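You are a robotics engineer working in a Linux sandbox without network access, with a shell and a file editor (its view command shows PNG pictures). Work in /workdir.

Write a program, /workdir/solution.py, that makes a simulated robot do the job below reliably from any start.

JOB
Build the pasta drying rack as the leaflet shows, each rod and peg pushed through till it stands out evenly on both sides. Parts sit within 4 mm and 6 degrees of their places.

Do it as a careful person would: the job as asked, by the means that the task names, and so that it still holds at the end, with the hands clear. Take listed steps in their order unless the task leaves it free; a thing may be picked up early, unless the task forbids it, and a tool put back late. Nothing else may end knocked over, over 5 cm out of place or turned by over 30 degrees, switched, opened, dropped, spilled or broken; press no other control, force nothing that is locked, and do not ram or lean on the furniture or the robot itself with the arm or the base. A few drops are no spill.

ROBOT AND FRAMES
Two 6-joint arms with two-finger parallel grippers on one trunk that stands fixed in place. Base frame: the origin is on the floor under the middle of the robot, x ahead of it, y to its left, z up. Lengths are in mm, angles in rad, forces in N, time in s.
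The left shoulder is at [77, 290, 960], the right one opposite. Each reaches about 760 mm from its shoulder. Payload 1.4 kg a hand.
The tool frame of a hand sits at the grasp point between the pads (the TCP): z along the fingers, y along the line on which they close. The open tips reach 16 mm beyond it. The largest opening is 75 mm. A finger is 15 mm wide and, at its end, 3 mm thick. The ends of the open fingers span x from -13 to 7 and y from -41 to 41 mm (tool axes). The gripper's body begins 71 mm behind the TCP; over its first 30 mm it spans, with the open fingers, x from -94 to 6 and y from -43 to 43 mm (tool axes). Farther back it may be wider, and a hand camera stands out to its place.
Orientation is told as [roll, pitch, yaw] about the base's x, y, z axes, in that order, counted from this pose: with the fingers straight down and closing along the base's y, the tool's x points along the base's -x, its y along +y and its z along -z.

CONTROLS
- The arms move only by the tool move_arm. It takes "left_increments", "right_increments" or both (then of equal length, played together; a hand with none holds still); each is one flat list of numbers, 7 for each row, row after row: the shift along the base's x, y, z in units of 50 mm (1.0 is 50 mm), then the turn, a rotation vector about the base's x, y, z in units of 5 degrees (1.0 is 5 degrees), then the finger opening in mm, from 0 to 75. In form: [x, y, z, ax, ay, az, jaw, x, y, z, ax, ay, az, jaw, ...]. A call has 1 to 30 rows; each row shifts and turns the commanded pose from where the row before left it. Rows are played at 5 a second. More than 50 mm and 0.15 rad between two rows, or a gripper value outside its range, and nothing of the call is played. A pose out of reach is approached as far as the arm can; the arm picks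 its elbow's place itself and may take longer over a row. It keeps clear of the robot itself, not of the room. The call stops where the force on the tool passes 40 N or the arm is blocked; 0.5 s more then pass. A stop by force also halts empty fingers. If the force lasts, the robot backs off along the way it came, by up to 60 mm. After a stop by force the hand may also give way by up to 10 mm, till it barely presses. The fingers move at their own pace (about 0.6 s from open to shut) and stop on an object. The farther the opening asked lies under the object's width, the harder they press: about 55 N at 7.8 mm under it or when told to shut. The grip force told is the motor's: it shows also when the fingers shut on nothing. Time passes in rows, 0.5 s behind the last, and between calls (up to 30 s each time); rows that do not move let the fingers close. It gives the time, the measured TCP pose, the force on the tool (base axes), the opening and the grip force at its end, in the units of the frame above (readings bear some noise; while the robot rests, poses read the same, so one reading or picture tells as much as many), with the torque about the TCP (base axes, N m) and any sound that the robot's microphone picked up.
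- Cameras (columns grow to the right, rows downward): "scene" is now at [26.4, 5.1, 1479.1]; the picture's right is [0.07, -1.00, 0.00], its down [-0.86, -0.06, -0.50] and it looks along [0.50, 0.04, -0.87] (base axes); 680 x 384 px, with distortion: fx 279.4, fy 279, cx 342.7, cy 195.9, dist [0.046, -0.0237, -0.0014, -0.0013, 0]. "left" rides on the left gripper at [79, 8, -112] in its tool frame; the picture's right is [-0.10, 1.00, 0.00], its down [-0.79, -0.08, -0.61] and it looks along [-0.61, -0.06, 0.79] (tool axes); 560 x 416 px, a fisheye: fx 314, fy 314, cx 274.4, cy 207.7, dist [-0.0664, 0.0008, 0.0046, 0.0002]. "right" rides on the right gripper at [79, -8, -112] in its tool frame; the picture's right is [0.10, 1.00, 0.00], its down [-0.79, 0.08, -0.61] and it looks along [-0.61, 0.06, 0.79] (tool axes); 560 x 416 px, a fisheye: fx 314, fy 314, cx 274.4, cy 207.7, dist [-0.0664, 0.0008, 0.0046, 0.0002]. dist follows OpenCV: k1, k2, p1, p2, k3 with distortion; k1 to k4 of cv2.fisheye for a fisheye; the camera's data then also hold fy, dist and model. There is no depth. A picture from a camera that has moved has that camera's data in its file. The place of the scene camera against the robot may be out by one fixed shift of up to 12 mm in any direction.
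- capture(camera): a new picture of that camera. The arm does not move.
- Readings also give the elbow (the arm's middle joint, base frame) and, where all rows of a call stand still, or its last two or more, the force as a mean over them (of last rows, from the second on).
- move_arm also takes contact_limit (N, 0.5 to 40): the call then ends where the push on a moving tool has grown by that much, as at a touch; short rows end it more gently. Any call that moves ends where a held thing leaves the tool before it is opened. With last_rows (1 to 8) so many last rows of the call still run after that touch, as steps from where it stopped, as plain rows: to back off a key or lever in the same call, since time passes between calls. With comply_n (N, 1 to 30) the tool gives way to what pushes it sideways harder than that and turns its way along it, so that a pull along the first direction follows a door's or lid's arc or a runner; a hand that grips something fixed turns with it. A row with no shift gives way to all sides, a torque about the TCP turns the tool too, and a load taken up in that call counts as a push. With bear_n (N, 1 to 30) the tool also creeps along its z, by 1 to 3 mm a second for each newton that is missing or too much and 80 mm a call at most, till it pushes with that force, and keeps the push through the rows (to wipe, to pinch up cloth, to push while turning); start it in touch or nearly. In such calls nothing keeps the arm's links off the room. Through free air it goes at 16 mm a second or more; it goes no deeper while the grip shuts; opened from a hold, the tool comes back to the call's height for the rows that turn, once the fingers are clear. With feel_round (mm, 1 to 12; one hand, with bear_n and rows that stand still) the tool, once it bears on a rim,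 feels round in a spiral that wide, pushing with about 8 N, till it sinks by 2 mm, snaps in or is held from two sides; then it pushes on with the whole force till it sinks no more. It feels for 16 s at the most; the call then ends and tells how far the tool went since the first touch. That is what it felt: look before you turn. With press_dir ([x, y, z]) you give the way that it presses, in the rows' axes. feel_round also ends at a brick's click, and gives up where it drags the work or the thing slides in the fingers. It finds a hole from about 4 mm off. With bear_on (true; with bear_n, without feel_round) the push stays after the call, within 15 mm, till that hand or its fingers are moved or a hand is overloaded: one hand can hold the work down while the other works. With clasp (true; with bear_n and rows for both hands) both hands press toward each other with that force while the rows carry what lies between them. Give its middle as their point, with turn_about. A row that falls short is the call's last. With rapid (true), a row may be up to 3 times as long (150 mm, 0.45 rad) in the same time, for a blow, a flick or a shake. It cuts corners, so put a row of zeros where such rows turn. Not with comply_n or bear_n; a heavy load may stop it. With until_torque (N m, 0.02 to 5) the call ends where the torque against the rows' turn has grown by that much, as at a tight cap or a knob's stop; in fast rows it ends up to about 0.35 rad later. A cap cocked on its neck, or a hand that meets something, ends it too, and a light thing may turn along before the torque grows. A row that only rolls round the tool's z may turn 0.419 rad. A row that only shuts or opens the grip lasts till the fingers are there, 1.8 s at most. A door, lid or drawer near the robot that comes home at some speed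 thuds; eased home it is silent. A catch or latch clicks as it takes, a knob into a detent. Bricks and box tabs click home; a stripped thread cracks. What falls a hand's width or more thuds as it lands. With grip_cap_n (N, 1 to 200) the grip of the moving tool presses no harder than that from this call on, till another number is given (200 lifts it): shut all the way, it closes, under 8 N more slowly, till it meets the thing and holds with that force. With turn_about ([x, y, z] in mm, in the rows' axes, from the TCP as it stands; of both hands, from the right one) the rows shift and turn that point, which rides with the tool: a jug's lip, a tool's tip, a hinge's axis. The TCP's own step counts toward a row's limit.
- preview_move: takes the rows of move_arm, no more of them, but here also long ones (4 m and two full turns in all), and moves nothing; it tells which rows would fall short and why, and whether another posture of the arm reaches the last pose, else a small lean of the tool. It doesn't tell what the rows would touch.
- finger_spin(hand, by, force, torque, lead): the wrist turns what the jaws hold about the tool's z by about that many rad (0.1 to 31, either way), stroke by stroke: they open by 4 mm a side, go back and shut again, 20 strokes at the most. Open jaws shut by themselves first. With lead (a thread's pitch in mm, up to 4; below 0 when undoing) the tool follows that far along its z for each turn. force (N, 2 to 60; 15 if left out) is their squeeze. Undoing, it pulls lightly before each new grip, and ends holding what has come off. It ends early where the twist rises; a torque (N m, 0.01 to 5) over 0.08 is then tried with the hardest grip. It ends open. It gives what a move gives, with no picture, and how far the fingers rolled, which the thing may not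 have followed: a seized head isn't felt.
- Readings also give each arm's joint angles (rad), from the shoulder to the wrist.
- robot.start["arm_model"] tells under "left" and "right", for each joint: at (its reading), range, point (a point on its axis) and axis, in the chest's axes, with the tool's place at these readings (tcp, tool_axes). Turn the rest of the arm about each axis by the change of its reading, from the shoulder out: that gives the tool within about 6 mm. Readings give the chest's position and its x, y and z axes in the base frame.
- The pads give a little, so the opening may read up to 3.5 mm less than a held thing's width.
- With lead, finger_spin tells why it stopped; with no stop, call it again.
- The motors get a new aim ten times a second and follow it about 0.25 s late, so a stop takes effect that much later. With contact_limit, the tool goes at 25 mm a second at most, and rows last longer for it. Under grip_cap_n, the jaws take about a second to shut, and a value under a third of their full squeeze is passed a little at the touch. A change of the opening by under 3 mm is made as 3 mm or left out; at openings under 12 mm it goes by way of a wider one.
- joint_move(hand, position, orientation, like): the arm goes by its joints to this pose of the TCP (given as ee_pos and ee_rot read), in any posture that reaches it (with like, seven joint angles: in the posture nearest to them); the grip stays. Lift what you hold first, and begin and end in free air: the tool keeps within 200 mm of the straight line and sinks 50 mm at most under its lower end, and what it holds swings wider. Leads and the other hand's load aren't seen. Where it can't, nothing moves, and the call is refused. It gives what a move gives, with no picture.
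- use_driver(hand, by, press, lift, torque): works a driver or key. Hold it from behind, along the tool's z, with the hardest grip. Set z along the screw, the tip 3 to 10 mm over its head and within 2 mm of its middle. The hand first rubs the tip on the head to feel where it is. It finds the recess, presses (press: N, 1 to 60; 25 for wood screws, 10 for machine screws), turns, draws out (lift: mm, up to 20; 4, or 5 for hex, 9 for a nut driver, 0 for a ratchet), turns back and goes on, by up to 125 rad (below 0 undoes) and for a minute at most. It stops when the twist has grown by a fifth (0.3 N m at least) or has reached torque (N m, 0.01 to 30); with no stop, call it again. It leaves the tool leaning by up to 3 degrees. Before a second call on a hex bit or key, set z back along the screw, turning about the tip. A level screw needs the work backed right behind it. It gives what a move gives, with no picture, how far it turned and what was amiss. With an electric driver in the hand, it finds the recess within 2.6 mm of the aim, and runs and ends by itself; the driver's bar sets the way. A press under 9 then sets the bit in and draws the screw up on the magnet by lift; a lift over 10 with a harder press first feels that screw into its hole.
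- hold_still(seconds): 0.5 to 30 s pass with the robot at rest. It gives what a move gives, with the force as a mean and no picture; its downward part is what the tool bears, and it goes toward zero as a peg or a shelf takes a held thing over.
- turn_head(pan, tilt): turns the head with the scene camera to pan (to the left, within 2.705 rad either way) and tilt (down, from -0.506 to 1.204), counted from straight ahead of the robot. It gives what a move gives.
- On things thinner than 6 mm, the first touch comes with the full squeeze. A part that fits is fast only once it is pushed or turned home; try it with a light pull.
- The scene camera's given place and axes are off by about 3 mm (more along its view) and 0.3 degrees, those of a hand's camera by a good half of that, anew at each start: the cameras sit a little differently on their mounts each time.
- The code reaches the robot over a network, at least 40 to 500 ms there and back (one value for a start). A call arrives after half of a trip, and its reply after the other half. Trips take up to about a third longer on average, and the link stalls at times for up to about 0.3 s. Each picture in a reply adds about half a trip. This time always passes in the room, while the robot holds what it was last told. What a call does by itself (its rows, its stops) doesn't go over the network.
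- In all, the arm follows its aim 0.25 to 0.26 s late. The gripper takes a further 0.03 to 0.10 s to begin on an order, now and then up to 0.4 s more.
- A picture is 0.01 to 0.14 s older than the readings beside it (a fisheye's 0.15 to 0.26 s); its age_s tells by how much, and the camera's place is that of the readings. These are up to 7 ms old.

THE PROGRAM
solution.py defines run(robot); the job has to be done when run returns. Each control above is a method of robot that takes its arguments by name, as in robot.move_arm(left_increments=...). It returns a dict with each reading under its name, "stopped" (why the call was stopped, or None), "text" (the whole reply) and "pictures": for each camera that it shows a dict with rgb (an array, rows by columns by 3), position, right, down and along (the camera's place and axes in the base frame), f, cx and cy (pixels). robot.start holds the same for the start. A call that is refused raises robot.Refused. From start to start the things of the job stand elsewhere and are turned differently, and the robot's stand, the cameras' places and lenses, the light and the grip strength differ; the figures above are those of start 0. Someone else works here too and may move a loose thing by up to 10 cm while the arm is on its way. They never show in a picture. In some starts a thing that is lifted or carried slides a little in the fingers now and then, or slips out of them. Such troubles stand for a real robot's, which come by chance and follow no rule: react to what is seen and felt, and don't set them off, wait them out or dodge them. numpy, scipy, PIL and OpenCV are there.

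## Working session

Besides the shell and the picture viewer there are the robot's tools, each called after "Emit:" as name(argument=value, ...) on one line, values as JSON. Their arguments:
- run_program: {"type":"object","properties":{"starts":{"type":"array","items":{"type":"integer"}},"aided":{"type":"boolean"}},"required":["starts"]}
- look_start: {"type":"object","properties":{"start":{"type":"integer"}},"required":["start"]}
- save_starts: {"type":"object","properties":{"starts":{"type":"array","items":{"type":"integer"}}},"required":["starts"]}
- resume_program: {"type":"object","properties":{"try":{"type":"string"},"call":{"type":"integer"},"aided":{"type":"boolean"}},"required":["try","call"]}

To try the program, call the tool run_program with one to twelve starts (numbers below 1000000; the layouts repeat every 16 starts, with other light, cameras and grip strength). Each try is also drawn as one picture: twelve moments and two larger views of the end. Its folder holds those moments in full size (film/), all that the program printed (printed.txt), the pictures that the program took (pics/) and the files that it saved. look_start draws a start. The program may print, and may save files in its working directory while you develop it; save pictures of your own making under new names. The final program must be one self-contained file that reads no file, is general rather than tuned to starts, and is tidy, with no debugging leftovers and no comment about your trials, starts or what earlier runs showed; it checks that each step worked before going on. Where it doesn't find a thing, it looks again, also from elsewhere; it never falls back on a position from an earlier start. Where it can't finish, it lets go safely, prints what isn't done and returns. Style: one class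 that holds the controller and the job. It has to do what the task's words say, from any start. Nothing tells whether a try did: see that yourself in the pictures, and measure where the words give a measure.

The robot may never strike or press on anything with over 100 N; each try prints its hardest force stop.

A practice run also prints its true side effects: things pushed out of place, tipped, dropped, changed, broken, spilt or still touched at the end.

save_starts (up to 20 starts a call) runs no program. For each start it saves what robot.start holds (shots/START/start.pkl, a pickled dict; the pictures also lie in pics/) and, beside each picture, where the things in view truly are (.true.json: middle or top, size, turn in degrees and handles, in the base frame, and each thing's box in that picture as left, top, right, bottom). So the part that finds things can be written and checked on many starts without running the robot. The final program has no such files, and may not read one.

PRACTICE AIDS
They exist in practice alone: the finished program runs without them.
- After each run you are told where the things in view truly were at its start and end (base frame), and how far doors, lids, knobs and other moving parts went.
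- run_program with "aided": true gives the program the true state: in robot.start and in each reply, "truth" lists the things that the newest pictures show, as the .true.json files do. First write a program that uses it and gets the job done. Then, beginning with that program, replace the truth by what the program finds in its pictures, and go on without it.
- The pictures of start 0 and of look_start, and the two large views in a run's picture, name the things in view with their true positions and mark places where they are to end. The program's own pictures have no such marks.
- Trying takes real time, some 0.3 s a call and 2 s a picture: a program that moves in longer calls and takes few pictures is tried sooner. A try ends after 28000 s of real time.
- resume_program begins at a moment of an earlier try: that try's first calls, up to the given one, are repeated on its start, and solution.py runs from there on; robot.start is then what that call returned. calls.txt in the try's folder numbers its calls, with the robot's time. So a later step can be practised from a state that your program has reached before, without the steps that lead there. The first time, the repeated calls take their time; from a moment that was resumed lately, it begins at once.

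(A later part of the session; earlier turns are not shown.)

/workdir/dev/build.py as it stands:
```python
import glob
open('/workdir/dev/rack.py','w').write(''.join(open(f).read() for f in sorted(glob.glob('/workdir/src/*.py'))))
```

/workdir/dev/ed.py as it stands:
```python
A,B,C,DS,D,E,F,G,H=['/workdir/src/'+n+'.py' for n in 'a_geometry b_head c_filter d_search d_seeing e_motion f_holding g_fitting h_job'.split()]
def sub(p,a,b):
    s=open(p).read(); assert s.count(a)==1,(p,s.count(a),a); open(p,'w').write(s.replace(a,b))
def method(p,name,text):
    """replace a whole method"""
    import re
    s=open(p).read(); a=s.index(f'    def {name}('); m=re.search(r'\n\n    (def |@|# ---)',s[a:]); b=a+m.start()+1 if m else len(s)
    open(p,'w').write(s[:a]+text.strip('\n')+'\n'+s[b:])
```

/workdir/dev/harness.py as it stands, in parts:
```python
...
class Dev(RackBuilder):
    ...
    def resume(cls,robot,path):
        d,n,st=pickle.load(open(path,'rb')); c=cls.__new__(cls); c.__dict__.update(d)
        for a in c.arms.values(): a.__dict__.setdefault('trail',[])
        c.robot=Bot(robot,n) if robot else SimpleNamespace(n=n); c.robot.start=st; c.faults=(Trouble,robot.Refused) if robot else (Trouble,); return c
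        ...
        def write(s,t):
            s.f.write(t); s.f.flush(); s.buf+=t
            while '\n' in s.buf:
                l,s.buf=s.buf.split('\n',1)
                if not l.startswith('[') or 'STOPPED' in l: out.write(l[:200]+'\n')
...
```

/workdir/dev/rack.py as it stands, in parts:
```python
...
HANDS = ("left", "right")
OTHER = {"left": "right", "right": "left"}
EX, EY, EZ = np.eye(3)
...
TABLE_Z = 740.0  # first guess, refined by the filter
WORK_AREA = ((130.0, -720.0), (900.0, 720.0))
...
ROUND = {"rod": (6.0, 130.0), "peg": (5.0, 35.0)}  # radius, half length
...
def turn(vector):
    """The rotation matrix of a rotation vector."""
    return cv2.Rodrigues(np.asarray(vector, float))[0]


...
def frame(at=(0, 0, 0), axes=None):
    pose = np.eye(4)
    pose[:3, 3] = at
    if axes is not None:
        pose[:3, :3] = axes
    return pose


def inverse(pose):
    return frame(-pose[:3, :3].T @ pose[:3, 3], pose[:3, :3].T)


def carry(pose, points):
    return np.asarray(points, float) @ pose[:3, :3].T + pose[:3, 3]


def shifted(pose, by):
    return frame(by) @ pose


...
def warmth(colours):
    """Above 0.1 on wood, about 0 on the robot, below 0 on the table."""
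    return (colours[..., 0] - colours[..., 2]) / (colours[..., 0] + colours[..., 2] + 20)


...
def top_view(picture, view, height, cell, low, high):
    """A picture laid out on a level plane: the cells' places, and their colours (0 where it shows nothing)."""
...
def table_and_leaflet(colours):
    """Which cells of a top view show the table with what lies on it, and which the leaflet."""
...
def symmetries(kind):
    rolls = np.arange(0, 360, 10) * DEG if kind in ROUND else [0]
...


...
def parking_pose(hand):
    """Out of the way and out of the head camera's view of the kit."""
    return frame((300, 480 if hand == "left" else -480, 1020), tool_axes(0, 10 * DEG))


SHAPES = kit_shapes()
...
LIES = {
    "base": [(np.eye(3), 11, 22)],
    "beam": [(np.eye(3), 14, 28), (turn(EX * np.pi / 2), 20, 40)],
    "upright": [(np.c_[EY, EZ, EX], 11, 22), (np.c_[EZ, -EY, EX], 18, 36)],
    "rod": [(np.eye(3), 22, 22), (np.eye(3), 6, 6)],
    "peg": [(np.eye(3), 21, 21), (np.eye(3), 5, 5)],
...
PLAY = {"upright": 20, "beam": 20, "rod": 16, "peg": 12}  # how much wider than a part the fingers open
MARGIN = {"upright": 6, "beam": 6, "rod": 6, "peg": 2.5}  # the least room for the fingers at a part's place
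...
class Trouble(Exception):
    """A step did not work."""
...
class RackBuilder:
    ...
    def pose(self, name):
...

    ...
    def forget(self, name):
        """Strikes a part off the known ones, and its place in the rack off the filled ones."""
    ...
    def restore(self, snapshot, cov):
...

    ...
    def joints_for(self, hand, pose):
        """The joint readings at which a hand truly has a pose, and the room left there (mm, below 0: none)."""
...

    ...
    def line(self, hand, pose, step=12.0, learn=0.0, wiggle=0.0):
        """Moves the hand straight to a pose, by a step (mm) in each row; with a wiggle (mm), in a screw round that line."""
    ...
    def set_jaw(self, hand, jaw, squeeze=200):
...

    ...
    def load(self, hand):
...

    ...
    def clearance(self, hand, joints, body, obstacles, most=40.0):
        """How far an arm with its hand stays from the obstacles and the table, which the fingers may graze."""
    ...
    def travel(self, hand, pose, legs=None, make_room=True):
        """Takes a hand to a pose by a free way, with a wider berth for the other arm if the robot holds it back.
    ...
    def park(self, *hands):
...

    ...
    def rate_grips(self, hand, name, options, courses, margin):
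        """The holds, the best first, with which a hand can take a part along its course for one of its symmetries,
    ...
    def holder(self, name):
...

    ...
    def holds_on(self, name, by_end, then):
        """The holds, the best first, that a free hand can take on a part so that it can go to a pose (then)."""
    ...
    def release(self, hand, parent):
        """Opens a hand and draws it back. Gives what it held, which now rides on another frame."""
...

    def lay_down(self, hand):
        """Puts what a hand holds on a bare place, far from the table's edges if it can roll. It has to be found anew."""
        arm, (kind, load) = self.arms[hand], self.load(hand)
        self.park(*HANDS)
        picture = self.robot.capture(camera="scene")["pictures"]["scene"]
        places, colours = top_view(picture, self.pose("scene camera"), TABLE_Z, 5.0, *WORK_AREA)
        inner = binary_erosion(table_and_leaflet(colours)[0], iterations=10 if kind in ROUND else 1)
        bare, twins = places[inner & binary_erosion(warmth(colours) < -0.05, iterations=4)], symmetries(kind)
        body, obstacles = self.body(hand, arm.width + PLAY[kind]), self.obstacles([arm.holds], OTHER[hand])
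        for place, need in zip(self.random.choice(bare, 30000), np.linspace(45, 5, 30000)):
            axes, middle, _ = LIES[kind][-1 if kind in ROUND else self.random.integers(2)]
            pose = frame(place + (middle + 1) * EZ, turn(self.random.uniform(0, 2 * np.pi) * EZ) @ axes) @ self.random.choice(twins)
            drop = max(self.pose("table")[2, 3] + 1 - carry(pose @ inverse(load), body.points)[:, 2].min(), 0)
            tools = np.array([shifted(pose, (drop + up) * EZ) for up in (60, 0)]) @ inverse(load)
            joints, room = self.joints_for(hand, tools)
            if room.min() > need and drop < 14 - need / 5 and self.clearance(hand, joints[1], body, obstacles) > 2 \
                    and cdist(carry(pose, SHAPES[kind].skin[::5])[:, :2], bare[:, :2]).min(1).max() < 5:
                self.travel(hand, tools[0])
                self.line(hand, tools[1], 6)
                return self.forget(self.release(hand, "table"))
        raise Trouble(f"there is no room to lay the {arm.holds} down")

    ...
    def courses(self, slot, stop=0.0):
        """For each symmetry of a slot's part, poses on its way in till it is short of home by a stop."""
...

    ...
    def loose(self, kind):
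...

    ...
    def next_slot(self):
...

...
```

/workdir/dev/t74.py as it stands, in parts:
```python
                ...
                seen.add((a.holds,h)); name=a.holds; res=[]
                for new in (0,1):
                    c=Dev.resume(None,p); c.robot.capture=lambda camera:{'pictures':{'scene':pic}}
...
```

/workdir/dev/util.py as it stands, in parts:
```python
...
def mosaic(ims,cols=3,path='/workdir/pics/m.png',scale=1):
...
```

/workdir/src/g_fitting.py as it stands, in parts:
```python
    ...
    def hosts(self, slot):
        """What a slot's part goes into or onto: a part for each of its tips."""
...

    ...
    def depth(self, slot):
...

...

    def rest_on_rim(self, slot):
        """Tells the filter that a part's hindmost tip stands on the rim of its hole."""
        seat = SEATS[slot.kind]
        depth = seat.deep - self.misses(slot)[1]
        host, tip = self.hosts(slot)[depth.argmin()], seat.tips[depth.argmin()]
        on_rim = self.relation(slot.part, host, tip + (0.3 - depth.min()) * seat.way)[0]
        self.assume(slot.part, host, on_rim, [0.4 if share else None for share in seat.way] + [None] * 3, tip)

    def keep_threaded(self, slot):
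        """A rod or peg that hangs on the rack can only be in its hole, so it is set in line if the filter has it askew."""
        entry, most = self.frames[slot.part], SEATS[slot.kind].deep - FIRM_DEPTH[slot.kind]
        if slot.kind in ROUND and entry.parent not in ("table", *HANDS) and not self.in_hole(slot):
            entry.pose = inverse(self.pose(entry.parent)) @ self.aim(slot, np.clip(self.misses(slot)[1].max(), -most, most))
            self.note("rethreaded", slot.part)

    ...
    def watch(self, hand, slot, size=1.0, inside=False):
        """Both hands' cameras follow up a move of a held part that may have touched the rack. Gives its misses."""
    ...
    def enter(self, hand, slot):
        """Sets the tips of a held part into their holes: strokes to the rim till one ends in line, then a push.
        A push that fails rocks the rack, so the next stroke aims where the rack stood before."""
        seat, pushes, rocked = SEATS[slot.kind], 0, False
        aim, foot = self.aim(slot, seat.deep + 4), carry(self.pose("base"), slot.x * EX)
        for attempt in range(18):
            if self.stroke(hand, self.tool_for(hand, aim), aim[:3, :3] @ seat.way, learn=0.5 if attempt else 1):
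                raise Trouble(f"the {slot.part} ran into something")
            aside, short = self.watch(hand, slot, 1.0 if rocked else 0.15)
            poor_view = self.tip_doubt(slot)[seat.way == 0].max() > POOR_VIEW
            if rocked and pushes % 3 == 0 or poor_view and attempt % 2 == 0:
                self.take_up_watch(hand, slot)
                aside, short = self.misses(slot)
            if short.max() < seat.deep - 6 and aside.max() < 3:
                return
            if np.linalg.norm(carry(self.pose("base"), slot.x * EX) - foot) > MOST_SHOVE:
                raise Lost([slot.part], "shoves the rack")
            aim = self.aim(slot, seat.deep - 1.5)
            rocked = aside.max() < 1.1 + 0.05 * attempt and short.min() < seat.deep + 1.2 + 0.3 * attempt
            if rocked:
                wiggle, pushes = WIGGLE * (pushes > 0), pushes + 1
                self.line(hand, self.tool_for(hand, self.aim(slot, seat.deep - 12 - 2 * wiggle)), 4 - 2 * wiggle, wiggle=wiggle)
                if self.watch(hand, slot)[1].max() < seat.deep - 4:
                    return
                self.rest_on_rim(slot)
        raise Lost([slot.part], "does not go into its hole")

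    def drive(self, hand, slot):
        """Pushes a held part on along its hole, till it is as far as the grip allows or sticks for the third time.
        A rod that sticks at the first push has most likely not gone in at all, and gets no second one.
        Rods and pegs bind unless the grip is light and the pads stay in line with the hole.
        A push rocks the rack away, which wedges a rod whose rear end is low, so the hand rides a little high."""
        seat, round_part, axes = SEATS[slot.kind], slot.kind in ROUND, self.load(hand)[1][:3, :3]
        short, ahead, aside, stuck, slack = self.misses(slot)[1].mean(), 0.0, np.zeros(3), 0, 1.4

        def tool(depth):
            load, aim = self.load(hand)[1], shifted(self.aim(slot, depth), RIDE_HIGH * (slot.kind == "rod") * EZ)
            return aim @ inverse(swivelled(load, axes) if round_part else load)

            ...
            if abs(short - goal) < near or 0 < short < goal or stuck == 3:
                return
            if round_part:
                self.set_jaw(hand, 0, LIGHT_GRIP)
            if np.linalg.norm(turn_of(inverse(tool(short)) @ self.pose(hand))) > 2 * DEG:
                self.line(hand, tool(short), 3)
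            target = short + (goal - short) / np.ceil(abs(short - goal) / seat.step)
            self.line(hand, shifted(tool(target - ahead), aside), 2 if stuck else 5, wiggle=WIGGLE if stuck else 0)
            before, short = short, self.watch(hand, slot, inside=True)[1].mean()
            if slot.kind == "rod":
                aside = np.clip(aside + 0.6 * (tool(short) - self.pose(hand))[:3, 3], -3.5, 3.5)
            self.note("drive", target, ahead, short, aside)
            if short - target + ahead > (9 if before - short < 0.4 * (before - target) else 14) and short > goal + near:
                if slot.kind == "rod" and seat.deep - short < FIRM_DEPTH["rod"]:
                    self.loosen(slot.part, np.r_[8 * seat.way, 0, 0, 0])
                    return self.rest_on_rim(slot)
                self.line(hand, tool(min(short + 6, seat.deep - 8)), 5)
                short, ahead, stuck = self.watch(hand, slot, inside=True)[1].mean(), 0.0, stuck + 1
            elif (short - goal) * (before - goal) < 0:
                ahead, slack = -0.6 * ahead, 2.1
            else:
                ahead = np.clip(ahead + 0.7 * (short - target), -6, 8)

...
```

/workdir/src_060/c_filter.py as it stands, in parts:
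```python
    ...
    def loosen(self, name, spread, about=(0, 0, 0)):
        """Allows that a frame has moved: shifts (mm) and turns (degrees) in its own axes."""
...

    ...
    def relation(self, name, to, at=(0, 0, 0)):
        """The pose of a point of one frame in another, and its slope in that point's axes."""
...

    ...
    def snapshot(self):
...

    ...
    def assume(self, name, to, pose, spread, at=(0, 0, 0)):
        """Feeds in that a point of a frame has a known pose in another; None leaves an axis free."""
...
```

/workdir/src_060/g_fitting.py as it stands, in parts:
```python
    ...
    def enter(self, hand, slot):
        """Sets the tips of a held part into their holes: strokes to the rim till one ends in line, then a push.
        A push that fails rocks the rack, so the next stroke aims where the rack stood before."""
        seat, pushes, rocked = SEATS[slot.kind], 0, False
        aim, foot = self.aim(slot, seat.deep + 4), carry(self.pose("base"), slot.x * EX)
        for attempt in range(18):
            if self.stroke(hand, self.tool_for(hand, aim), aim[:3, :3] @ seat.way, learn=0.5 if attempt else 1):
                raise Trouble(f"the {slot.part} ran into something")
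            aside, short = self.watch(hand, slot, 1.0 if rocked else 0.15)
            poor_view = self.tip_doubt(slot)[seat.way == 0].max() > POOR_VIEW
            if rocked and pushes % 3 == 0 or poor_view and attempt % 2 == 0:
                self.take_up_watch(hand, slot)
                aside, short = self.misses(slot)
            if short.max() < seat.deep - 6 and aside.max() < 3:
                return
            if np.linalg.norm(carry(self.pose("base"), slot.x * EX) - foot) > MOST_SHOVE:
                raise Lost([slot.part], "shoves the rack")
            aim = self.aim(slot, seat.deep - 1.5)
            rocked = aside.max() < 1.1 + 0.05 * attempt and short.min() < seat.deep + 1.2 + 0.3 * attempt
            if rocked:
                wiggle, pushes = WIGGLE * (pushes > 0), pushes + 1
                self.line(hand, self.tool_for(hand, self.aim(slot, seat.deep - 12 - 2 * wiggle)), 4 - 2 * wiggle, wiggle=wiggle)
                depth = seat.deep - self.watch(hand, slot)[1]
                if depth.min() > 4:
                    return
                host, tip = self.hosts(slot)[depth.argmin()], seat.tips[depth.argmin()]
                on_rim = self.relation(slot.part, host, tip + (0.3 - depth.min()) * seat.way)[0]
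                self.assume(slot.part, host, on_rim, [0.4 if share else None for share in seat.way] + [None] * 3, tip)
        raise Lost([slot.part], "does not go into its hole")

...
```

```bash
cd /workdir/dev; cat t51.py; ls ../runs/064_start217/ov | tr '\n' ' ' | cut -c1-1200; tail -22 ../runs/064_start217/log.txt | cut -c1-130 | head -12
```

```text
"""mosaic of overlays of several runs: t51.py RUN:n ..."""
import sys,glob,cv2,os
from util import mosaic
ims=[]
for a in sys.argv[1:]:
    d,n=a.split(':'); f=sorted(glob.glob(f'/workdir/runs/{d}*/ov/{int(n):03d}_*')); ims.append(cv2.imread(f[0])[:,:,::-1])
mosaic(ims,3 if len(ims)>4 else 2)
668_right.jpg 671_left.jpg 672_right.jpg 676_left.jpg 681_right.jpg 684_left.jpg 687_left.jpg 690_left.jpg 692_left.jpg 693_right.jpg 694_left.jpg 696_left.jpg 698_left.jpg 700_left.jpg 703_left.jpg 707_right.jpg 710_left.jpg 712_left.jpg 715_left.jpg 717_left.jpg 718_right.jpg 720_left.jpg 721_right.jpg 723_left.jpg 724_right.jpg 726_left.jpg 727_right.jpg 729_left.jpg 730_right.jpg 733_left.jpg 734_right.jpg 739_left.jpg 746_right.jpg 749_left.jpg 751_left.jpg 753_left.jpg 755_left.jpg 756_right.jpg 759_left.jpg 761_left.jpg 764_left.jpg 766_left.jpg 767_right.jpg 768_left.jpg 770_left.jpg 771_right.jpg 774_left.jpg 776_left.jpg 779_left.jpg 781_left.jpg 782_right.jpg 784_left.jpg 785_right.jpg 788_left.jpg 791_left.jpg 793_left.jpg 797_left.jpg 801_right.jpg 804_left.jpg 806_left.jpg 809_left.jpg 811_left.jpg 812_right.jpg 814_left.jpg 817_left.jpg 819_left.jpg 821_left.jpg 822_right.jpg 824_left.jpg 825_right.jpg 827_left.jpg 828_right.jpg 830_left.jpg 831_right.jpg 833_left.jpg 834_right.jpg 836_left.jpg 837_right.jpg 839_left.jpg 840_right.jpg 842_left.jpg 843_right.jpg 845_left.jpg 846_right.jpg 848_left.jpg 849_right.jpg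 851_left.jpg 852_right.jpg 854_left.jpg 855_right.jpg
[967] see right ro1:0.36/347
[967] tip rod 2 [-1.94  7.12  0.35] [ 0.94  0.09 -0.39] [0.91 1.46 1.04]
[970] tip rod 2 [-0.19 10.01  0.18] [ 1.29  0.26 -1.27] [0.38 1.65 0.39]
[970] drive 107.15934034565494 0.0 139.98720758618555 [2.06 0.04 3.5 ]
[970] tip rod 2 [-0.19 10.01  0.18] [ 1.29  0.26 -1.27] [0.38 8.17 0.39]
[970] tip rod 2 [-0.41  0.33 -0.02] [ 1.31  0.26 -1.28] [0.38 0.4  0.39]
Trouble: the rod 2 sticks at the rim.
Traceback (most recent call last):
  File "/workdir/dev/harness.py", line 81, in full
    try: robot()
         ~~~~~^^
  File "solution.py", line 11, in go
```

```bash
cd /workdir/dev; python t51.py 064:726 064:727 064:733 064:734 064:712 064:710
```

```text
(no output)
```

View /workdir/pics/m.png

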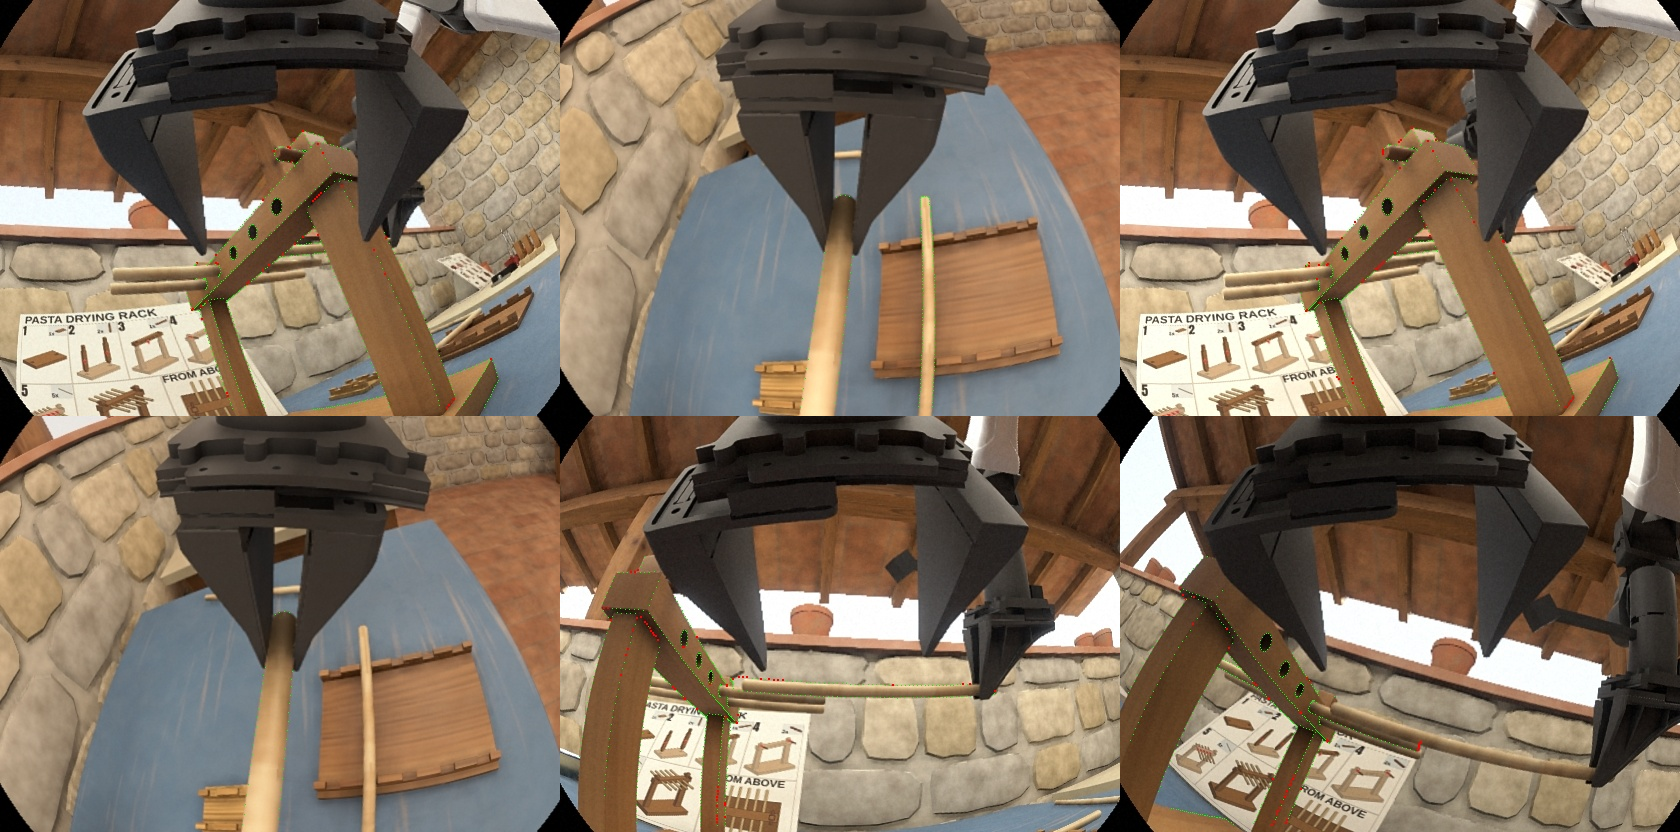

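```bash
cd /workdir/dev; export OMP_NUM_THREADS=1 OPENBLAS_NUM_THREADS=1; grep -n "^def grips" -A36 ../src/a_geometry.py; cat > t77.py <<'EOF'
"""rod grips at entry vs. strokes needed"""
from harness import *
import re,collections
S=collections.defaultdict(list)
for f in sorted(glob.glob('/workdir/runs/05[0-9]_*/log.txt')+glob.glob('/workdir/runs/061*/log.txt')):
    if '/056' in f or '/057' in f: continue
    tips=[]; 
    for l in open(f):
        m=re.match(r'\[(\d+)\] tip (rod \d) \[([^\]]*)\] \[([^\]]*)\] \[([^\]]*)\]',l)
        if m:
            v=np.array(m[3].split(),float)
            if abs(v[1])<25 and abs(v[0])<15 and (not tips or tips[-1][0]!=int(m[1])): tips.append((int(m[1]),m[2],v,np.array(m[5].split(),float)))
        if 'DONE' in l or 'Trouble' in l: tips=[]
        m=re.match(r'\[(\d+)\] drive (\S+) (\S+) (\S+)',l)
        if m:
            T=[t for t in tips if t[0]<int(m[1])]; tips=[]
            if len(T)>1 and os.path.exists(p:=f[:-7]+f'ck/see{T[-1][0]}.pkl'):
                c=Dev.resume(None,p); h=c.holder(T[-1][1])
                if not h: continue
                ax=c.load(h)[1][:3,1]; ang=round(np.degrees(np.arctan2(-ax[0],ax[2]))/15)*15
                S[ang].append((len(T),T[-1][3][0],150-float(m[4])<20))
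for a in sorted(S): v=np.array(S[a],float); print(a,len(v),'strokes mean %.1f max %d; doubt x %.2f; stalls %d'%(v[:,0].mean(),v[:,0].max(),v[:,1].mean(),v[:,2].sum()))
EOF
python t77.py
```

```text
413:def grips(kind, by_end=False):
414-    """Ways to hold a part, but for its symmetries: the tool's pose in its axes, the width gripped, a rating.
415-    The pads cross the part's long axis at a place, lean along it, and reach past it by a depth."""
416-    if kind == "upright":
417-        sides = [(EX, -EY, EZ, 36, (7, 16)), (EY, -EX, EZ, 22, (14, 22))]
418-        angles, places = range(-60, 61, 15), (-65, -35, -5, 25, 50)
419-    elif kind == "beam":
420-        sides = [(EY, -EZ, EX, 40, (9,)), (EZ, EY, EX, 28, (16,))]
421-        angles, places = range(-60, 61, 10), range(-75, 76, 25)
422-    elif kind == "rod":
423-        sides, angles, places = [(EX, -EZ, EY, 12, (9, 5))], range(-45, 46, 15), (-50, -105)
424-    else:
425-        sides = [(EX, -EZ, EY, 10, (8, 5))]
426-        angles, places = (range(-40, 41, 10), (-29, -32)) if by_end else (range(-50, 51, 10), (-3, 1))
427-    found = []
428-    for (close, into, along, width, depths), angle, place, flip in product(sides, angles, places, (1, -1)):
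429-        cos, sin = np.cos(angle * DEG), np.sin(angle * DEG)
430-        toward = cos * into + sin * along
431-        for depth in depths:
432-            uncovered = max(15 - depth / max(abs(sin), 0.01), 0) / cos
433-            at = (place + np.sign(sin) * uncovered / 2) * along + ((depth - 7.5 * abs(sin)) / cos - 16) * toward
434-            axes = np.c_[np.cross(flip * close, toward), flip * close, toward]
435-            rating = depth / (1.5 if kind in ROUND else 4) - abs(place) / (10 if kind == "beam" else 25) - (angle / 30) ** 2
436-            sees_tip = kind == "rod" and axes[1, 0] < 0  # with the hand's own camera
437-            found.append(SimpleNamespace(pose=frame(at, axes), width=width, rating=rating + 2 * sees_tip))
438-    return found
439-
440-
441-def misfit(match, share):
442-    """Whether enough of a part should be in view, and less than a share of that was found."""
443-    return match.length > 50 and match.share < share
444-
445-
446-def swivelled(load, axes):
447-    """The pose in the tool's axes of a held part, turned between the pads to other axes."""
448-    return frame(PINCH - axes @ carry(inverse(load), PINCH), axes)
449-
-105 1 strokes mean 3.0 max 3; doubt x 1.32; stalls 0
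-90 84 strokes mean 4.6 max 10; doubt x 1.02; stalls 3
-75 45 strokes mean 4.6 max 15; doubt x 0.77; stalls 1
-60 2 strokes mean 3.5 max 4; doubt x 0.43; stalls 0
-45 1 strokes mean 13.0 max 13; doubt x 0.71; stalls 0
45 1 strokes mean 5.0 max 5; doubt x 0.48; stalls 0
60 28 strokes mean 3.9 max 6; doubt x 0.42; stalls 0
75 77 strokes mean 4.3 max 10; doubt x 0.45; stalls 0
90 1 strokes mean 3.0 max 3; doubt x 0.77; stalls 0
```

```bash
cd /workdir/dev; export OMP_NUM_THREADS=1 OPENBLAS_NUM_THREADS=1; cat > t78.py <<'EOF'
"""best seeing vs blind plan for each rod"""
from harness import *
import sys
for run in sys.argv[1:]:
    out=[]
    for k in range(4,9):
        c=Dev.resume(None,f'/workdir/runs/{run}/ck/done{k}.pkl'); c.note=lambda *a:None
        slot=c.next_slot()
        if not c.loose('rod'): continue
        slot.part=c.loose('rod')[0]; name=slot.part; pose=c.pose(name); courses=c.courses(slot,0.0)
        level=turn(EZ*np.arctan2(-pose[0,1],pose[1,1])); c.rests={'rod rest':frame((*pose[:2,3],c.pose('table')[2,3]+3),level)}
        holds=c.holds_on(name,False,shifted(pose,105*EZ))
        plans=[(f.rating,h) for h in holds for f in c.rate_grips(h.hand,name,[h.grip],courses,MARGIN['rod'])]
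        s=''
        for sees in (1,0):
            P=[p for p in plans if (p[1].grip.pose[1,0]<0)==sees]
            if P: b=max(P,key=lambda p:p[0]+p[1].rating); s+='%s%3.0f+%2.0f@%4.0f '%(b[1].hand[0],b[0],b[1].rating,b[1].grip.pose[1,3])
            else: s+='  none        '
        out.append(s)
    print(run[-3:],'| '.join(out),flush=True)
EOF
python t78.py 059_start312 059_start313 059_start314 059_start315 059_start316 059_start317 059_start318 059_start319 059_start303 059_start306 059_start308 059_start309 061_start320 061_start326
```

```text
312 r 13+ 4@-107 r 11+12@-105 | r 13+ 6@-105 r 10+12@-105 | r 11+ 9@ -53 r 10+12@-105 | r 12+ 9@ -53 r 11+10@-107 | r 13+ 3@-107 r 10+11@-105 
313 r 14+ 4@-107 r 11+11@-107 | r 13+ 7@-105 r 11+11@-107 | r 14+ 7@-105 r 10+10@-107 | r 14+ 5@-107 r 11+ 8@-107 | r 14+ 2@-107 r  9+ 8@-105 
314 r 14+ 3@ -55 r 11+12@-105 | r 13+ 4@-105 r 11+12@-105 | r 11+ 7@ -53 r 11+12@-105 | r 11+ 5@ -53 r 11+11@-105 | r 10+ 4@-105 r 11+ 9@-105 
315 r 13+13@-107 r 10+12@-107 | r 13+12@-110 r 10+12@-107 | r 14+12@-107 r  9+12@-107 | r 13+12@-110 r 11+12@-107 | r 13+12@-110 r 10+11@-107 
316 r 12+ 8@-105 r 12+12@-105 | r 10+11@ -53 r 11+12@-105 | r 10+11@ -53 r 11+13@-105 | r 11+12@ -53 r 12+12@-105 | r 11+ 8@-105 r 12+12@-105 
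317 r 12+12@-107 r 11+12@-107 | r 12+12@-107 r 11+12@-107 | r 13+12@-107 r 11+12@-107 | r 13+12@-107 r 11+12@-107 | r 13+10@-107 r 11+12@-105 
318 r 14+11@-107 r  8+12@-107 | r 14+11@-107 r 10+10@-110 | r 14+11@-107 r  9+10@-110 | r 14+11@-107 r  8+10@-110 | r 14+11@-107 r  5+10@-110 
319 l 13+13@-110 r 10+12@-107 | l 12+12@-110 r  9+12@-107 | r 13+11@-107 r  9+12@-107 | r 13+10@-107 r 11+11@-107 | r 14+ 9@-107 r 10+11@-105 
303 l 13+13@-110 r  9+12@-107 | l 12+12@-110 r  9+12@-107 | r 13+11@-107 r 10+10@-110 | r 13+10@-107 r 11+11@-107 | r 14+ 9@-107 r  9+11@-105 
306 r 11+ 8@ -53 r 11+12@-105 | r 12+ 8@ -53 r 11+12@-105 | r 12+ 8@ -53 r 11+12@-105 | r 13+ 7@ -52 r 11+12@-105 | r 10+ 7@ -52 r 10+12@-105 
308 r 14+12@-107 r 10+12@-107 | r 13+12@-107 r 10+12@-107 | r 14+12@-107 r 10+12@-107 | r 14+12@-107 r 10+12@-107 | r 14+10@-107 r 10+12@-107 
309 l 15+ 5@ -56 r 12+12@-105 | r  9+ 8@ -53 r 12+13@-105 | r 10+ 8@ -53 r 12+13@-105 | r  9+ 8@ -53 r 12+12@-105 | r  8+ 5@-105 r 12+12@-105 
320 l 12+13@-110 r 10+12@-107 | l 12+12@-110 r 10+12@-107 | r 14+11@-107 r 11+10@-110 | r 14+11@-107 r 11+12@-107 | r 14+10@-107 r 10+12@-105 
326 l 13+ 7@-110 r 14+ 9@ -50 | r  9+ 7@-105 r 12+12@-105 | r 12+ 7@-105 r 12+12@-105 | r  9+ 9@ -53 r 11+11@-105 | r 12+ 6@-107 r 12+10@-105 
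```

```bash
cd /workdir/dev; python - <<'EOF'
import cv2
from util import mosaic
ims=[]
for d,f in (('320','479_right'),('320','483_right'),('324','691_left'),('324','692_right'),('324','698_left'),('324','699_right'),('324','717_left'),('324','718_right')):
    im=cv2.resize(cv2.imread(f'/workdir/runs/060_start{d}/pics/{f}.png')[::-1,::-1,::-1],None,fx=.6,fy=.6,interpolation=cv2.INTER_AREA).copy(); cv2.putText(im,d+' '+f,(5,16),0,0.55,(255,255,0),2); ims.append(im)
mosaic(ims,4)
EOF
```

```text
(no output)
```

View /workdir/pics/m.png

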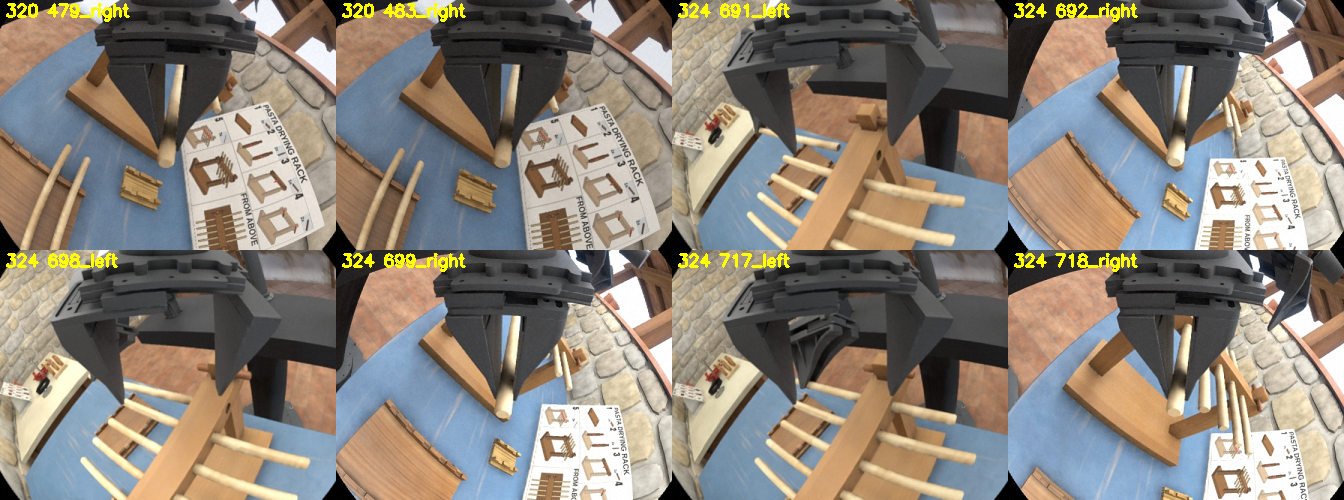

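```bash
cd /workdir/dev; export OMP_NUM_THREADS=1 OPENBLAS_NUM_THREADS=1
python - <<'EOF'
from ed import *
import re
s=open(G).read(); a=s.index('    def rest_on_rim('); b=s.index('    def keep_threaded('); open(G,'w').write(s[:a]+s[b:])
sub(G,'''                if self.watch(hand, slot)[1].max() < seat.deep - 4:
                    return
                self.rest_on_rim(slot)
''','''                depth = seat.deep - self.watch(hand, slot)[1]
                if depth.min() > 4:
                    return
                host, tip = self.hosts(slot)[depth.argmin()], seat.tips[depth.argmin()]
                on_rim = self.relation(slot.part, host, tip + (0.3 - depth.min()) * seat.way)[0]
                self.assume(slot.part, host, on_rim, [0.4 if share else None for share in seat.way] + [None] * 3, tip)
''')
sub(G,'''                    self.loosen(slot.part, np.r_[8 * seat.way, 0, 0, 0])
                    return self.rest_on_rim(slot)
''','''                    self.restore(*unthreaded)
                    self.set_jaw(hand, 0)
                    self.line(hand, tool(seat.deep + 20), 5)
                    return
''')
sub(G,'''            before, short = short, self.watch(hand, slot, inside=True)[1].mean()
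''','''            unthreaded = self.snapshot(), self.cov.copy()
            before, short = short, self.watch(hand, slot, inside=True)[1].mean()
''')
sub(G,'''        A rod that sticks at the first push has most likely not gone in at all, and gets no second one.
''','''        A rod that sticks at the first push may stand beside its hole, so it is drawn back at once.
''')
method(F,'lay_down','''
    def find_resting_place(self, hand, bare):
        """The hand's poses over and at a place where what it holds would lie on bare cells of the table, or None."""
        arm, (kind, load) = self.arms[hand], self.load(hand)
        body, obstacles, twins = self.body(hand, arm.width + PLAY[kind]), self.obstacles([arm.holds], OTHER[hand]), symmetries(kind)
        for place, need in zip(self.random.choice(bare, 30000), np.linspace(45, 5, 30000)):
            axes, middle, _ = LIES[kind][-1 if kind in ROUND else self.random.integers(2)]
            pose = frame(place + (middle + 1) * EZ, turn(self.random.uniform(0, 2 * np.pi) * EZ) @ axes) @ self.random.choice(twins)
            drop = max(self.pose("table")[2, 3] + 1 - carry(pose @ inverse(load), body.points)[:, 2].min(), 0)
            tools = np.array([shifted(pose, (drop + up) * EZ) for up in (60, 0)]) @ inverse(load)
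            joints, room = self.joints_for(hand, tools)
            if room.min() > need and drop < 14 - need / 5 and self.clearance(hand, joints[1], body, obstacles) > 2 \\
                    and cdist(carry(pose, SHAPES[kind].skin[::5])[:, :2], bare[:, :2]).min(1).max() < 5:
                return tools
        return None

    def lay_down(self, hand):
        """Puts what a hand holds on a bare place, far from the table's edges if there is room. It has to be found anew."""
        self.park(*HANDS)
        picture = self.robot.capture(camera="scene")["pictures"]["scene"]
        places, colours = top_view(picture, self.pose("scene camera"), TABLE_Z, 5.0, *WORK_AREA)
        bare, table = binary_erosion(warmth(colours) < -0.05, iterations=4), table_and_leaflet(colours)[0]
        for border in (10, 1):
            tools = self.find_resting_place(hand, places[bare & binary_erosion(table, iterations=border)])
            if tools is not None:
                self.travel(hand, tools[0])
                self.line(hand, tools[1], 6)
                return self.forget(self.release(hand, "table"))
        raise Trouble(f"there is no room to lay the {self.arms[hand].holds} down")
''')
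EOF
python build.py; diff ../src_060/g_fitting.py ../src/g_fitting.py; grep -n "def snapshot" -A22 ../src/c_filter.py
cat > t79.py <<'EOF'
"""why no room in 064"""
from harness import *
from PIL import Image
d='/workdir/runs/064_start217'
f=sorted(glob.glob(d+'/pics/*_scene.json')); print([os.path.basename(x) for x in f])
f=[x for x in f if 739<int(os.path.basename(x).split('_')[0])<760] or f[-1:]
pic=json.load(open(f[0])); pic={k:(np.array(v) if isinstance(v,list) else v) for k,v in pic.items()}; pic['rgb']=np.array(Image.open(f[0][:-4]+'png').convert('RGB'))
c=Dev.resume(None,d+'/ck/see746.pkl'); h=c.holder('rod 2'); print(h,c.load(h)[1].round(2))
c.arms['left'].joints=c.joints_for('left',parking_pose('left'))[0]
places,colours=top_view(pic,c.pose('scene camera'),TABLE_Z,5.0,*WORK_AREA)
bare,table=binary_erosion(warmth(colours)<-0.05,iterations=4),table_and_leaflet(colours)[0]
for b in (10,10,10,1,1,1):
    t=time.time(); B=places[bare&binary_erosion(table,iterations=b)]; T=c.find_resting_place(h,B); print(b,len(B),None if T is None else (T[1]@c.load(h)[1])[:3,3],time.time()-t)
EOF
python t79.py
```

```text
61a62,68
>     def keep_threaded(self, slot):
>         """A rod or peg that hangs on the rack can only be in its hole, so it is set in line if the filter has it askew."""
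>         entry, most = self.frames[slot.part], SEATS[slot.kind].deep - FIRM_DEPTH[slot.kind]
>         if slot.kind in ROUND and entry.parent not in ("table", *HANDS) and not self.in_hole(slot):
>             entry.pose = inverse(self.pose(entry.parent)) @ self.aim(slot, np.clip(self.misses(slot)[1].max(), -most, most))
>             self.note("rethreaded", slot.part)
> 
195a203
>         A rod that sticks at the first push may stand beside its hole, so it is drawn back at once.
215a224
>             unthreaded = self.snapshot(), self.cov.copy()
220a230,234
>                 if slot.kind == "rod" and seat.deep - short < FIRM_DEPTH["rod"]:
>                     self.restore(*unthreaded)
>                     self.set_jaw(hand, 0)
>                     self.line(hand, tool(seat.deep + 20), 5)
>                     return
250a265
>             self.keep_threaded(slot)
254a270
>                 self.keep_threaded(slot)
265c281
<             if self.depth(slot) < FIRM_DEPTH:
---
>             if self.depth(slot) < FIRM_DEPTH[slot.kind]:
56:    def snapshot(self):
57-        return {n: f.pose for n, f in self.frames.items()}, {h: a.errors for h, a in self.arms.items()}
58-
59-    def apply(self, snapshot, step):
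60-        for name, pose in snapshot[0].items():
61-            self.frames[name].pose = pose @ nudge(step[self.frames[name].span])
62-        for hand, errors in snapshot[1].items():
63-            self.arms[hand].errors = errors + step[self.arms[hand].span]
64-
65-    def assume(self, name, to, pose, spread, at=(0, 0, 0)):
66-        """Feeds in that a point of a frame has a known pose in another; None leaves an axis free."""
67-        known = [i for i, s in enumerate(spread) if s is not None]
68-        noise = np.array([spread[i] * (1 if i < 3 else DEG) for i in known])
69-        actual, slope = self.relation(name, to, at)
70-        miss, slope = offset(inverse(actual) @ pose)[known], slope[known]
71-        gain = self.cov @ slope.T @ np.linalg.inv(slope @ self.cov @ slope.T + np.diag(noise ** 2))
72-        self.apply(self.snapshot(), gain @ miss)
73-        self.cov = self.cov - gain @ slope @ self.cov
74-        self.cov = (self.cov + self.cov.T) / 2
75-
76-    def follow_arm(self, hand, joints):
77-        """Takes in new joint readings; the farther an arm went, the less its old error holds."""
78-        arm, entry = self.arms[hand], self.frames[hand]
['808_scene.json', '974_scene.json']
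right [[  0.01   1.    -0.09 100.29]
 [  1.    -0.01   0.01  -0.5 ]
 [  0.01  -0.09  -1.    -6.89]
 [  0.     0.     0.     1.  ]]
10 12974 None 8.502540111541748
10 12974 None 9.959831714630127
10 12974 None 10.975364446640015
1 15665 [ 395.   -245.    758.02] 7.605241060256958
1 15665 None 9.173171043395996
1 15665 None 7.828901767730713
```

```bash
cd /workdir/dev; export OMP_NUM_THREADS=1 OPENBLAS_NUM_THREADS=1
python - <<'EOF'
from ed import *
method(F,'find_resting_place','''
    def find_resting_place(self, hand, bare):
        """The hand's poses over and at a place where what it holds would lie on bare cells of the table, or None."""
        arm, (kind, load) = self.arms[hand], self.load(hand)
        body, obstacles = self.body(hand, arm.width + PLAY[kind]), self.obstacles([arm.holds], OTHER[hand])
        lies = [(middle, frame(axes=axes) @ twin) for axes, middle, _ in LIES[kind][-1 if kind in ROUND else 0:]
                for twin in symmetries(kind) if (axes @ (twin @ inverse(load))[:3, 2])[2] < 0.1]
        for place, need in zip(self.random.choice(bare, 30000), np.linspace(45, 5, 30000)):
            middle, lie = lies[self.random.integers(len(lies))]
            pose = frame(place + (middle + 1) * EZ, turn(self.random.uniform(0, 2 * np.pi) * EZ)) @ lie
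            drop = max(self.pose("table")[2, 3] + 1 - carry(pose @ inverse(load), body.points)[:, 2].min(), 0)
            tools = np.array([shifted(pose, (drop + up) * EZ) for up in (60, 0)]) @ inverse(load)
            joints, room = self.joints_for(hand, tools)
            if room.min() > need and drop < 14 - need / 5 and self.clearance(hand, joints[1], body, obstacles) > 2 \\
                    and cdist(carry(pose, SHAPES[kind].skin[::5])[:, :2], bare[:, :2]).min(1).max() < 5:
                return tools
        return None
''')
EOF
python build.py; grep -n "^LIES" -A8 rack.py; grep -n "^def symmetries" -A10 rack.py; cat >> t79.py <<'EOF'
kind,load=c.load(h); body=c.body(h,c.arms[h].width+PLAY[kind]); axes,middle,_=LIES[kind][-1]
for tw in symmetries(kind):
    p=frame((400,-300,740+middle+1),axes)@tw; T=p@inverse(load)
    if T[2,2]<0: print(T[2,2].round(2),(c.pose('table')[2,3]+1-carry(T,body.points)[:,2].min()).round(1),end=' | ')
print(c.pose('table')[2,3])
EOF
python t79.py
```

```text
473:LIES = {
474-    "base": [(np.eye(3), 11, 22)],
475-    "beam": [(np.eye(3), 14, 28), (turn(EX * np.pi / 2), 20, 40)],
476-    "upright": [(np.c_[EY, EZ, EX], 11, 22), (np.c_[EZ, -EY, EX], 18, 36)],
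477-    "rod": [(np.eye(3), 22, 22), (np.eye(3), 6, 6)],
478-    "peg": [(np.eye(3), 21, 21), (np.eye(3), 5, 5)],
479-    "peg rest": [(np.eye(3), 3, 10)],
480-}
481-FINGERS = {side: solid(finger_corners(side)) for side in (-1, 1)}
451:def symmetries(kind):
452-    rolls = np.arange(0, 360, 10) * DEG if kind in ROUND else [0]
453-    return np.array([frame(axes=turn(EZ * half) @ turn(EY * roll)) for half in (0, np.pi) for roll in rolls])
454-
455-
456-def nearest_twin(kind, pose):
457-    """The symmetry of a part that is nearest to a pose."""
458-    twin = frame(axes=turn(EZ * (np.pi if pose[1, 1] < 0 else 0)))
459-    rest = inverse(twin) @ pose
460-    return twin @ frame(axes=turn(EY * np.arctan2(rest[0, 2], rest[0, 0]) * (kind in ROUND)))
461-
['808_scene.json', '974_scene.json']
right [[  0.01   1.    -0.09 100.29]
 [  1.    -0.01   0.01  -0.5 ]
 [  0.01  -0.09  -1.    -6.89]
 [  0.     0.     0.     1.  ]]
10 12974 None 7.339122533798218
10 12974 None 8.148401498794556
10 12974 None 8.463926315307617
1 15665 [ 395.   -120.    755.64] 6.621309041976929
1 15665 None 8.543848514556885
1 15665 None 7.6147072315216064
-1.0 8.6 | -0.98 11.0 | -0.94 13.2 | -0.87 14.8 | -0.77 15.8 | -0.65 16.1 | -0.51 15.7 | -0.35 14.7 | -0.18 25.1 | -0.01 36.9 | -0.16 26.7 | -0.33 14.7 | -0.49 15.8 | -0.63 16.3 | -0.76 16.0 | -0.86 15.1 | -0.93 13.5 | -0.98 11.4 | -1.0 8.6 | -0.98 11.0 | -0.94 13.2 | -0.87 14.8 | -0.77 15.8 | -0.65 16.1 | -0.51 15.7 | -0.35 14.7 | -0.18 25.1 | -0.01 36.9 | -0.16 26.7 | -0.33 14.7 | -0.49 15.8 | -0.63 16.3 | -0.76 16.0 | -0.86 15.1 | -0.93 13.5 | -0.98 11.4 | 739.6719636830976
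```

```bash
cd /workdir/dev; export OMP_NUM_THREADS=1 OPENBLAS_NUM_THREADS=1
python - <<'EOF'
from ed import *
method(F,'find_resting_place','''
    def find_resting_place(self, hand, bare):
        """The hand's poses over and at a place where what it holds would lie on bare cells of the table, or None.
        The longer the search, the less room to spare the arm needs, and the higher the part may be let go."""
        arm, (kind, load) = self.arms[hand], self.load(hand)
        body, obstacles = self.body(hand, arm.width + PLAY[kind]), self.obstacles([arm.holds], OTHER[hand])
        lies = np.array([frame((middle + 1) * EZ, axes) @ twin @ inverse(load)
                         for axes, middle, _ in LIES[kind][-1 if kind in ROUND else 0:] for twin in symmetries(kind)])
        drops = np.array([max(1 - carry(lie, body.points)[:, 2].min(), 0) for lie in lies])
        for place, need in zip(self.random.choice(bare, 30000), np.linspace(45, 5, 30000)):
            if drops.min() < 14 - need / 5:
                way = self.random.choice(np.nonzero(drops < 14 - need / 5)[0])
                tool = frame(place + drops[way] * EZ, turn(self.random.uniform(0, 2 * np.pi) * EZ)) @ lies[way]
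                tools = np.array([shifted(tool, 60 * EZ), tool])
                joints, room = self.joints_for(hand, tools)
                if room.min() > need and self.clearance(hand, joints[1], body, obstacles) > 2 \\
                        and cdist(carry(tool @ load, SHAPES[kind].skin[::5])[:, :2], bare[:, :2]).min(1).max() < 5:
                    return tools
        return None
''')
sub(F,'''        places, colours = top_view(picture, self.pose("scene camera"), TABLE_Z, 5.0, *WORK_AREA)
        bare, table''','''        places, colours = top_view(picture, self.pose("scene camera"), self.pose("table")[2, 3], 5.0, *WORK_AREA)
        bare, table''')
EOF
python build.py; sed -i '/^kind,load=c.load/,$d' t79.py; python t79.py | tail -6; sed -i 's/for new in (0,1):/for new in (1,):/' t74.py; python t74.py 059_start312 059_start313 059_start306 | tr '\n' ';'
```

```text
10 12974 None 4.286804676055908
10 12974 None 3.804196357727051
10 12974 None 4.082464694976807
1 15665 [ 395.   -130.    755.97] 1.2162494659423828
1 15665 [ 400.   -120.    755.97] 0.5182204246520996
1 15665 [ 390.   -155.    755.97] 0.7738869190216064
059_start312;  upright 1 l:  530, 355 0.0s;  upright 1 r:  355, -85 3.6s;  upright 0 l:  545, 375 0.2s;  upright 0 r:  360, -60 8.0s;  beam r:  550,-635 3.5s;  peg 0 r:  375,-585 0.0s;  peg 1 r:  395,-215 0.0s;  rod 0 r:  350,-140 3.1s;  rod 1 r:  370,-145 0.5s;059_start313;  upright 1 l:  545, 435 0.5s;  upright 1 r:  535,-590 6.8s;  upright 0 l:  555, 525 0.2s;  upright 0 r:  385,-265 10.5s;  beam l:  585, 490 0.1s;  beam r:  555,-190 2.5s;  peg 0 r:  495,-620 0.0s;  peg 1 r:  585,-565 0.0s;  rod 0 r:  550,-580 2.7s;  rod 1 r:  510,-600 0.4s;059_start306;  upright 0 l: NONE 20.5s;  upright 1 l: NONE 20.1s;  beam r:  470,-670 19.1s;  peg 0 r:  460,-200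 0.0s;  peg 1 r:  500,-185 0.0s;  peg 1 l:  265,  55 0.1s;  rod 1 r:  645,-285 4.9s;  rod 0 r:  670,-300 7.1s;
```

```bash
cd /workdir; cp runs/064_start217/solution.py solution.py; cat solution.py | tail -5
```

```text
        print('before',slot.part,c.depth(slot)); c.drive(hand,slot); print('after',c.depth(slot),offset(inverse(b)@c.pose('base'))*(1,1,1,57,57,57))
        if c.depth(slot)<FIRM_DEPTH['rod']: slot.troubles+=1; c.recover(slot,Lost([slot.part],'sticks'))
        c.slots=c.slots[:c.slots.index(slot)+1]
        c.work_off(FIRST_SLACK); c.leave(); c.robot.capture(camera='scene')
    full(go)
```

Emit:
resume_program(try="052_start217", call=667)

```text
start 217: the program ran to its end; ended at 1917 s after 104 calls; force stops 0; side effects: none; picture: runs/065_start217/film.png
truly, at the start (base frame, mm): rack base middle [560.0, -60.0, 751.0], turned 85.0 degrees; top beam middle [577.0, 130.0, 754.0], turned -97.0 degrees; upright middle [558.0, 218.0, 751.0], turned 1.0 degrees; locking peg middle [702.0, -270.0, 761.0], turned -88.0 degrees; upright middle [536.0, 325.0, 751.0], turned 15.0 degrees; locking peg middle [742.0, -268.0, 761.0], turned -88.0 degrees; drying rod middle [436.0, -357.0, 762.0], turned -90.0 degrees; drying rod middle [474.0, -357.0, 762.0], turned -90.0 degrees; drying rod middle [512.0, -357.0, 762.0], turned -90.0 degrees; drying rod middle [550.0, -357.0, 762.0], turned -90.0 degrees; drying rod middle [588.0, -358.0, 762.0], turned -90.0 degrees; rod rest middle [512.0, -357.0, 751.0], turned -90.0 degrees
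truly, at the end (base frame, mm): rack base middle [568.0, -49.0, 751.0], turned 90.0 degrees; top beam middle [568.0, -48.0, 946.0], turned -90.0 degrees; upright middle [456.0, -49.0, 864.0], turned -90.0 degrees; locking peg middle [679.0, -49.0, 966.0], turned -90.0 degrees; upright middle [680.0, -48.0, 864.0], turned -90.0 degrees; locking peg middle [456.0, -48.0, 966.0], turned -90.0 degrees; drying rod middle [644.0, -49.0, 945.0], turned -90.0 degrees; drying rod middle [607.0, -48.0, 945.0], turned -90.0 degrees; drying rod middle [562.0, 189.0, 746.0], turned 163.0 degrees; drying rod middle [568.0, -49.0, 945.0], turned -90.0 degrees; drying rod middle [720.0, -656.0, 746.0], turned 162.0 degrees; rod rest middle [519.0, -354.0, 751.0], turned -95.0 degrees
before rod 2 9.924524985434374
after -19.592473591957713 [0. 0. 0. 0. 0. 0.]
Trouble: the rod 2 cannot be seen in the expected place.
Trouble: the rod 2 cannot be seen in the expected place.
real 229 s
```

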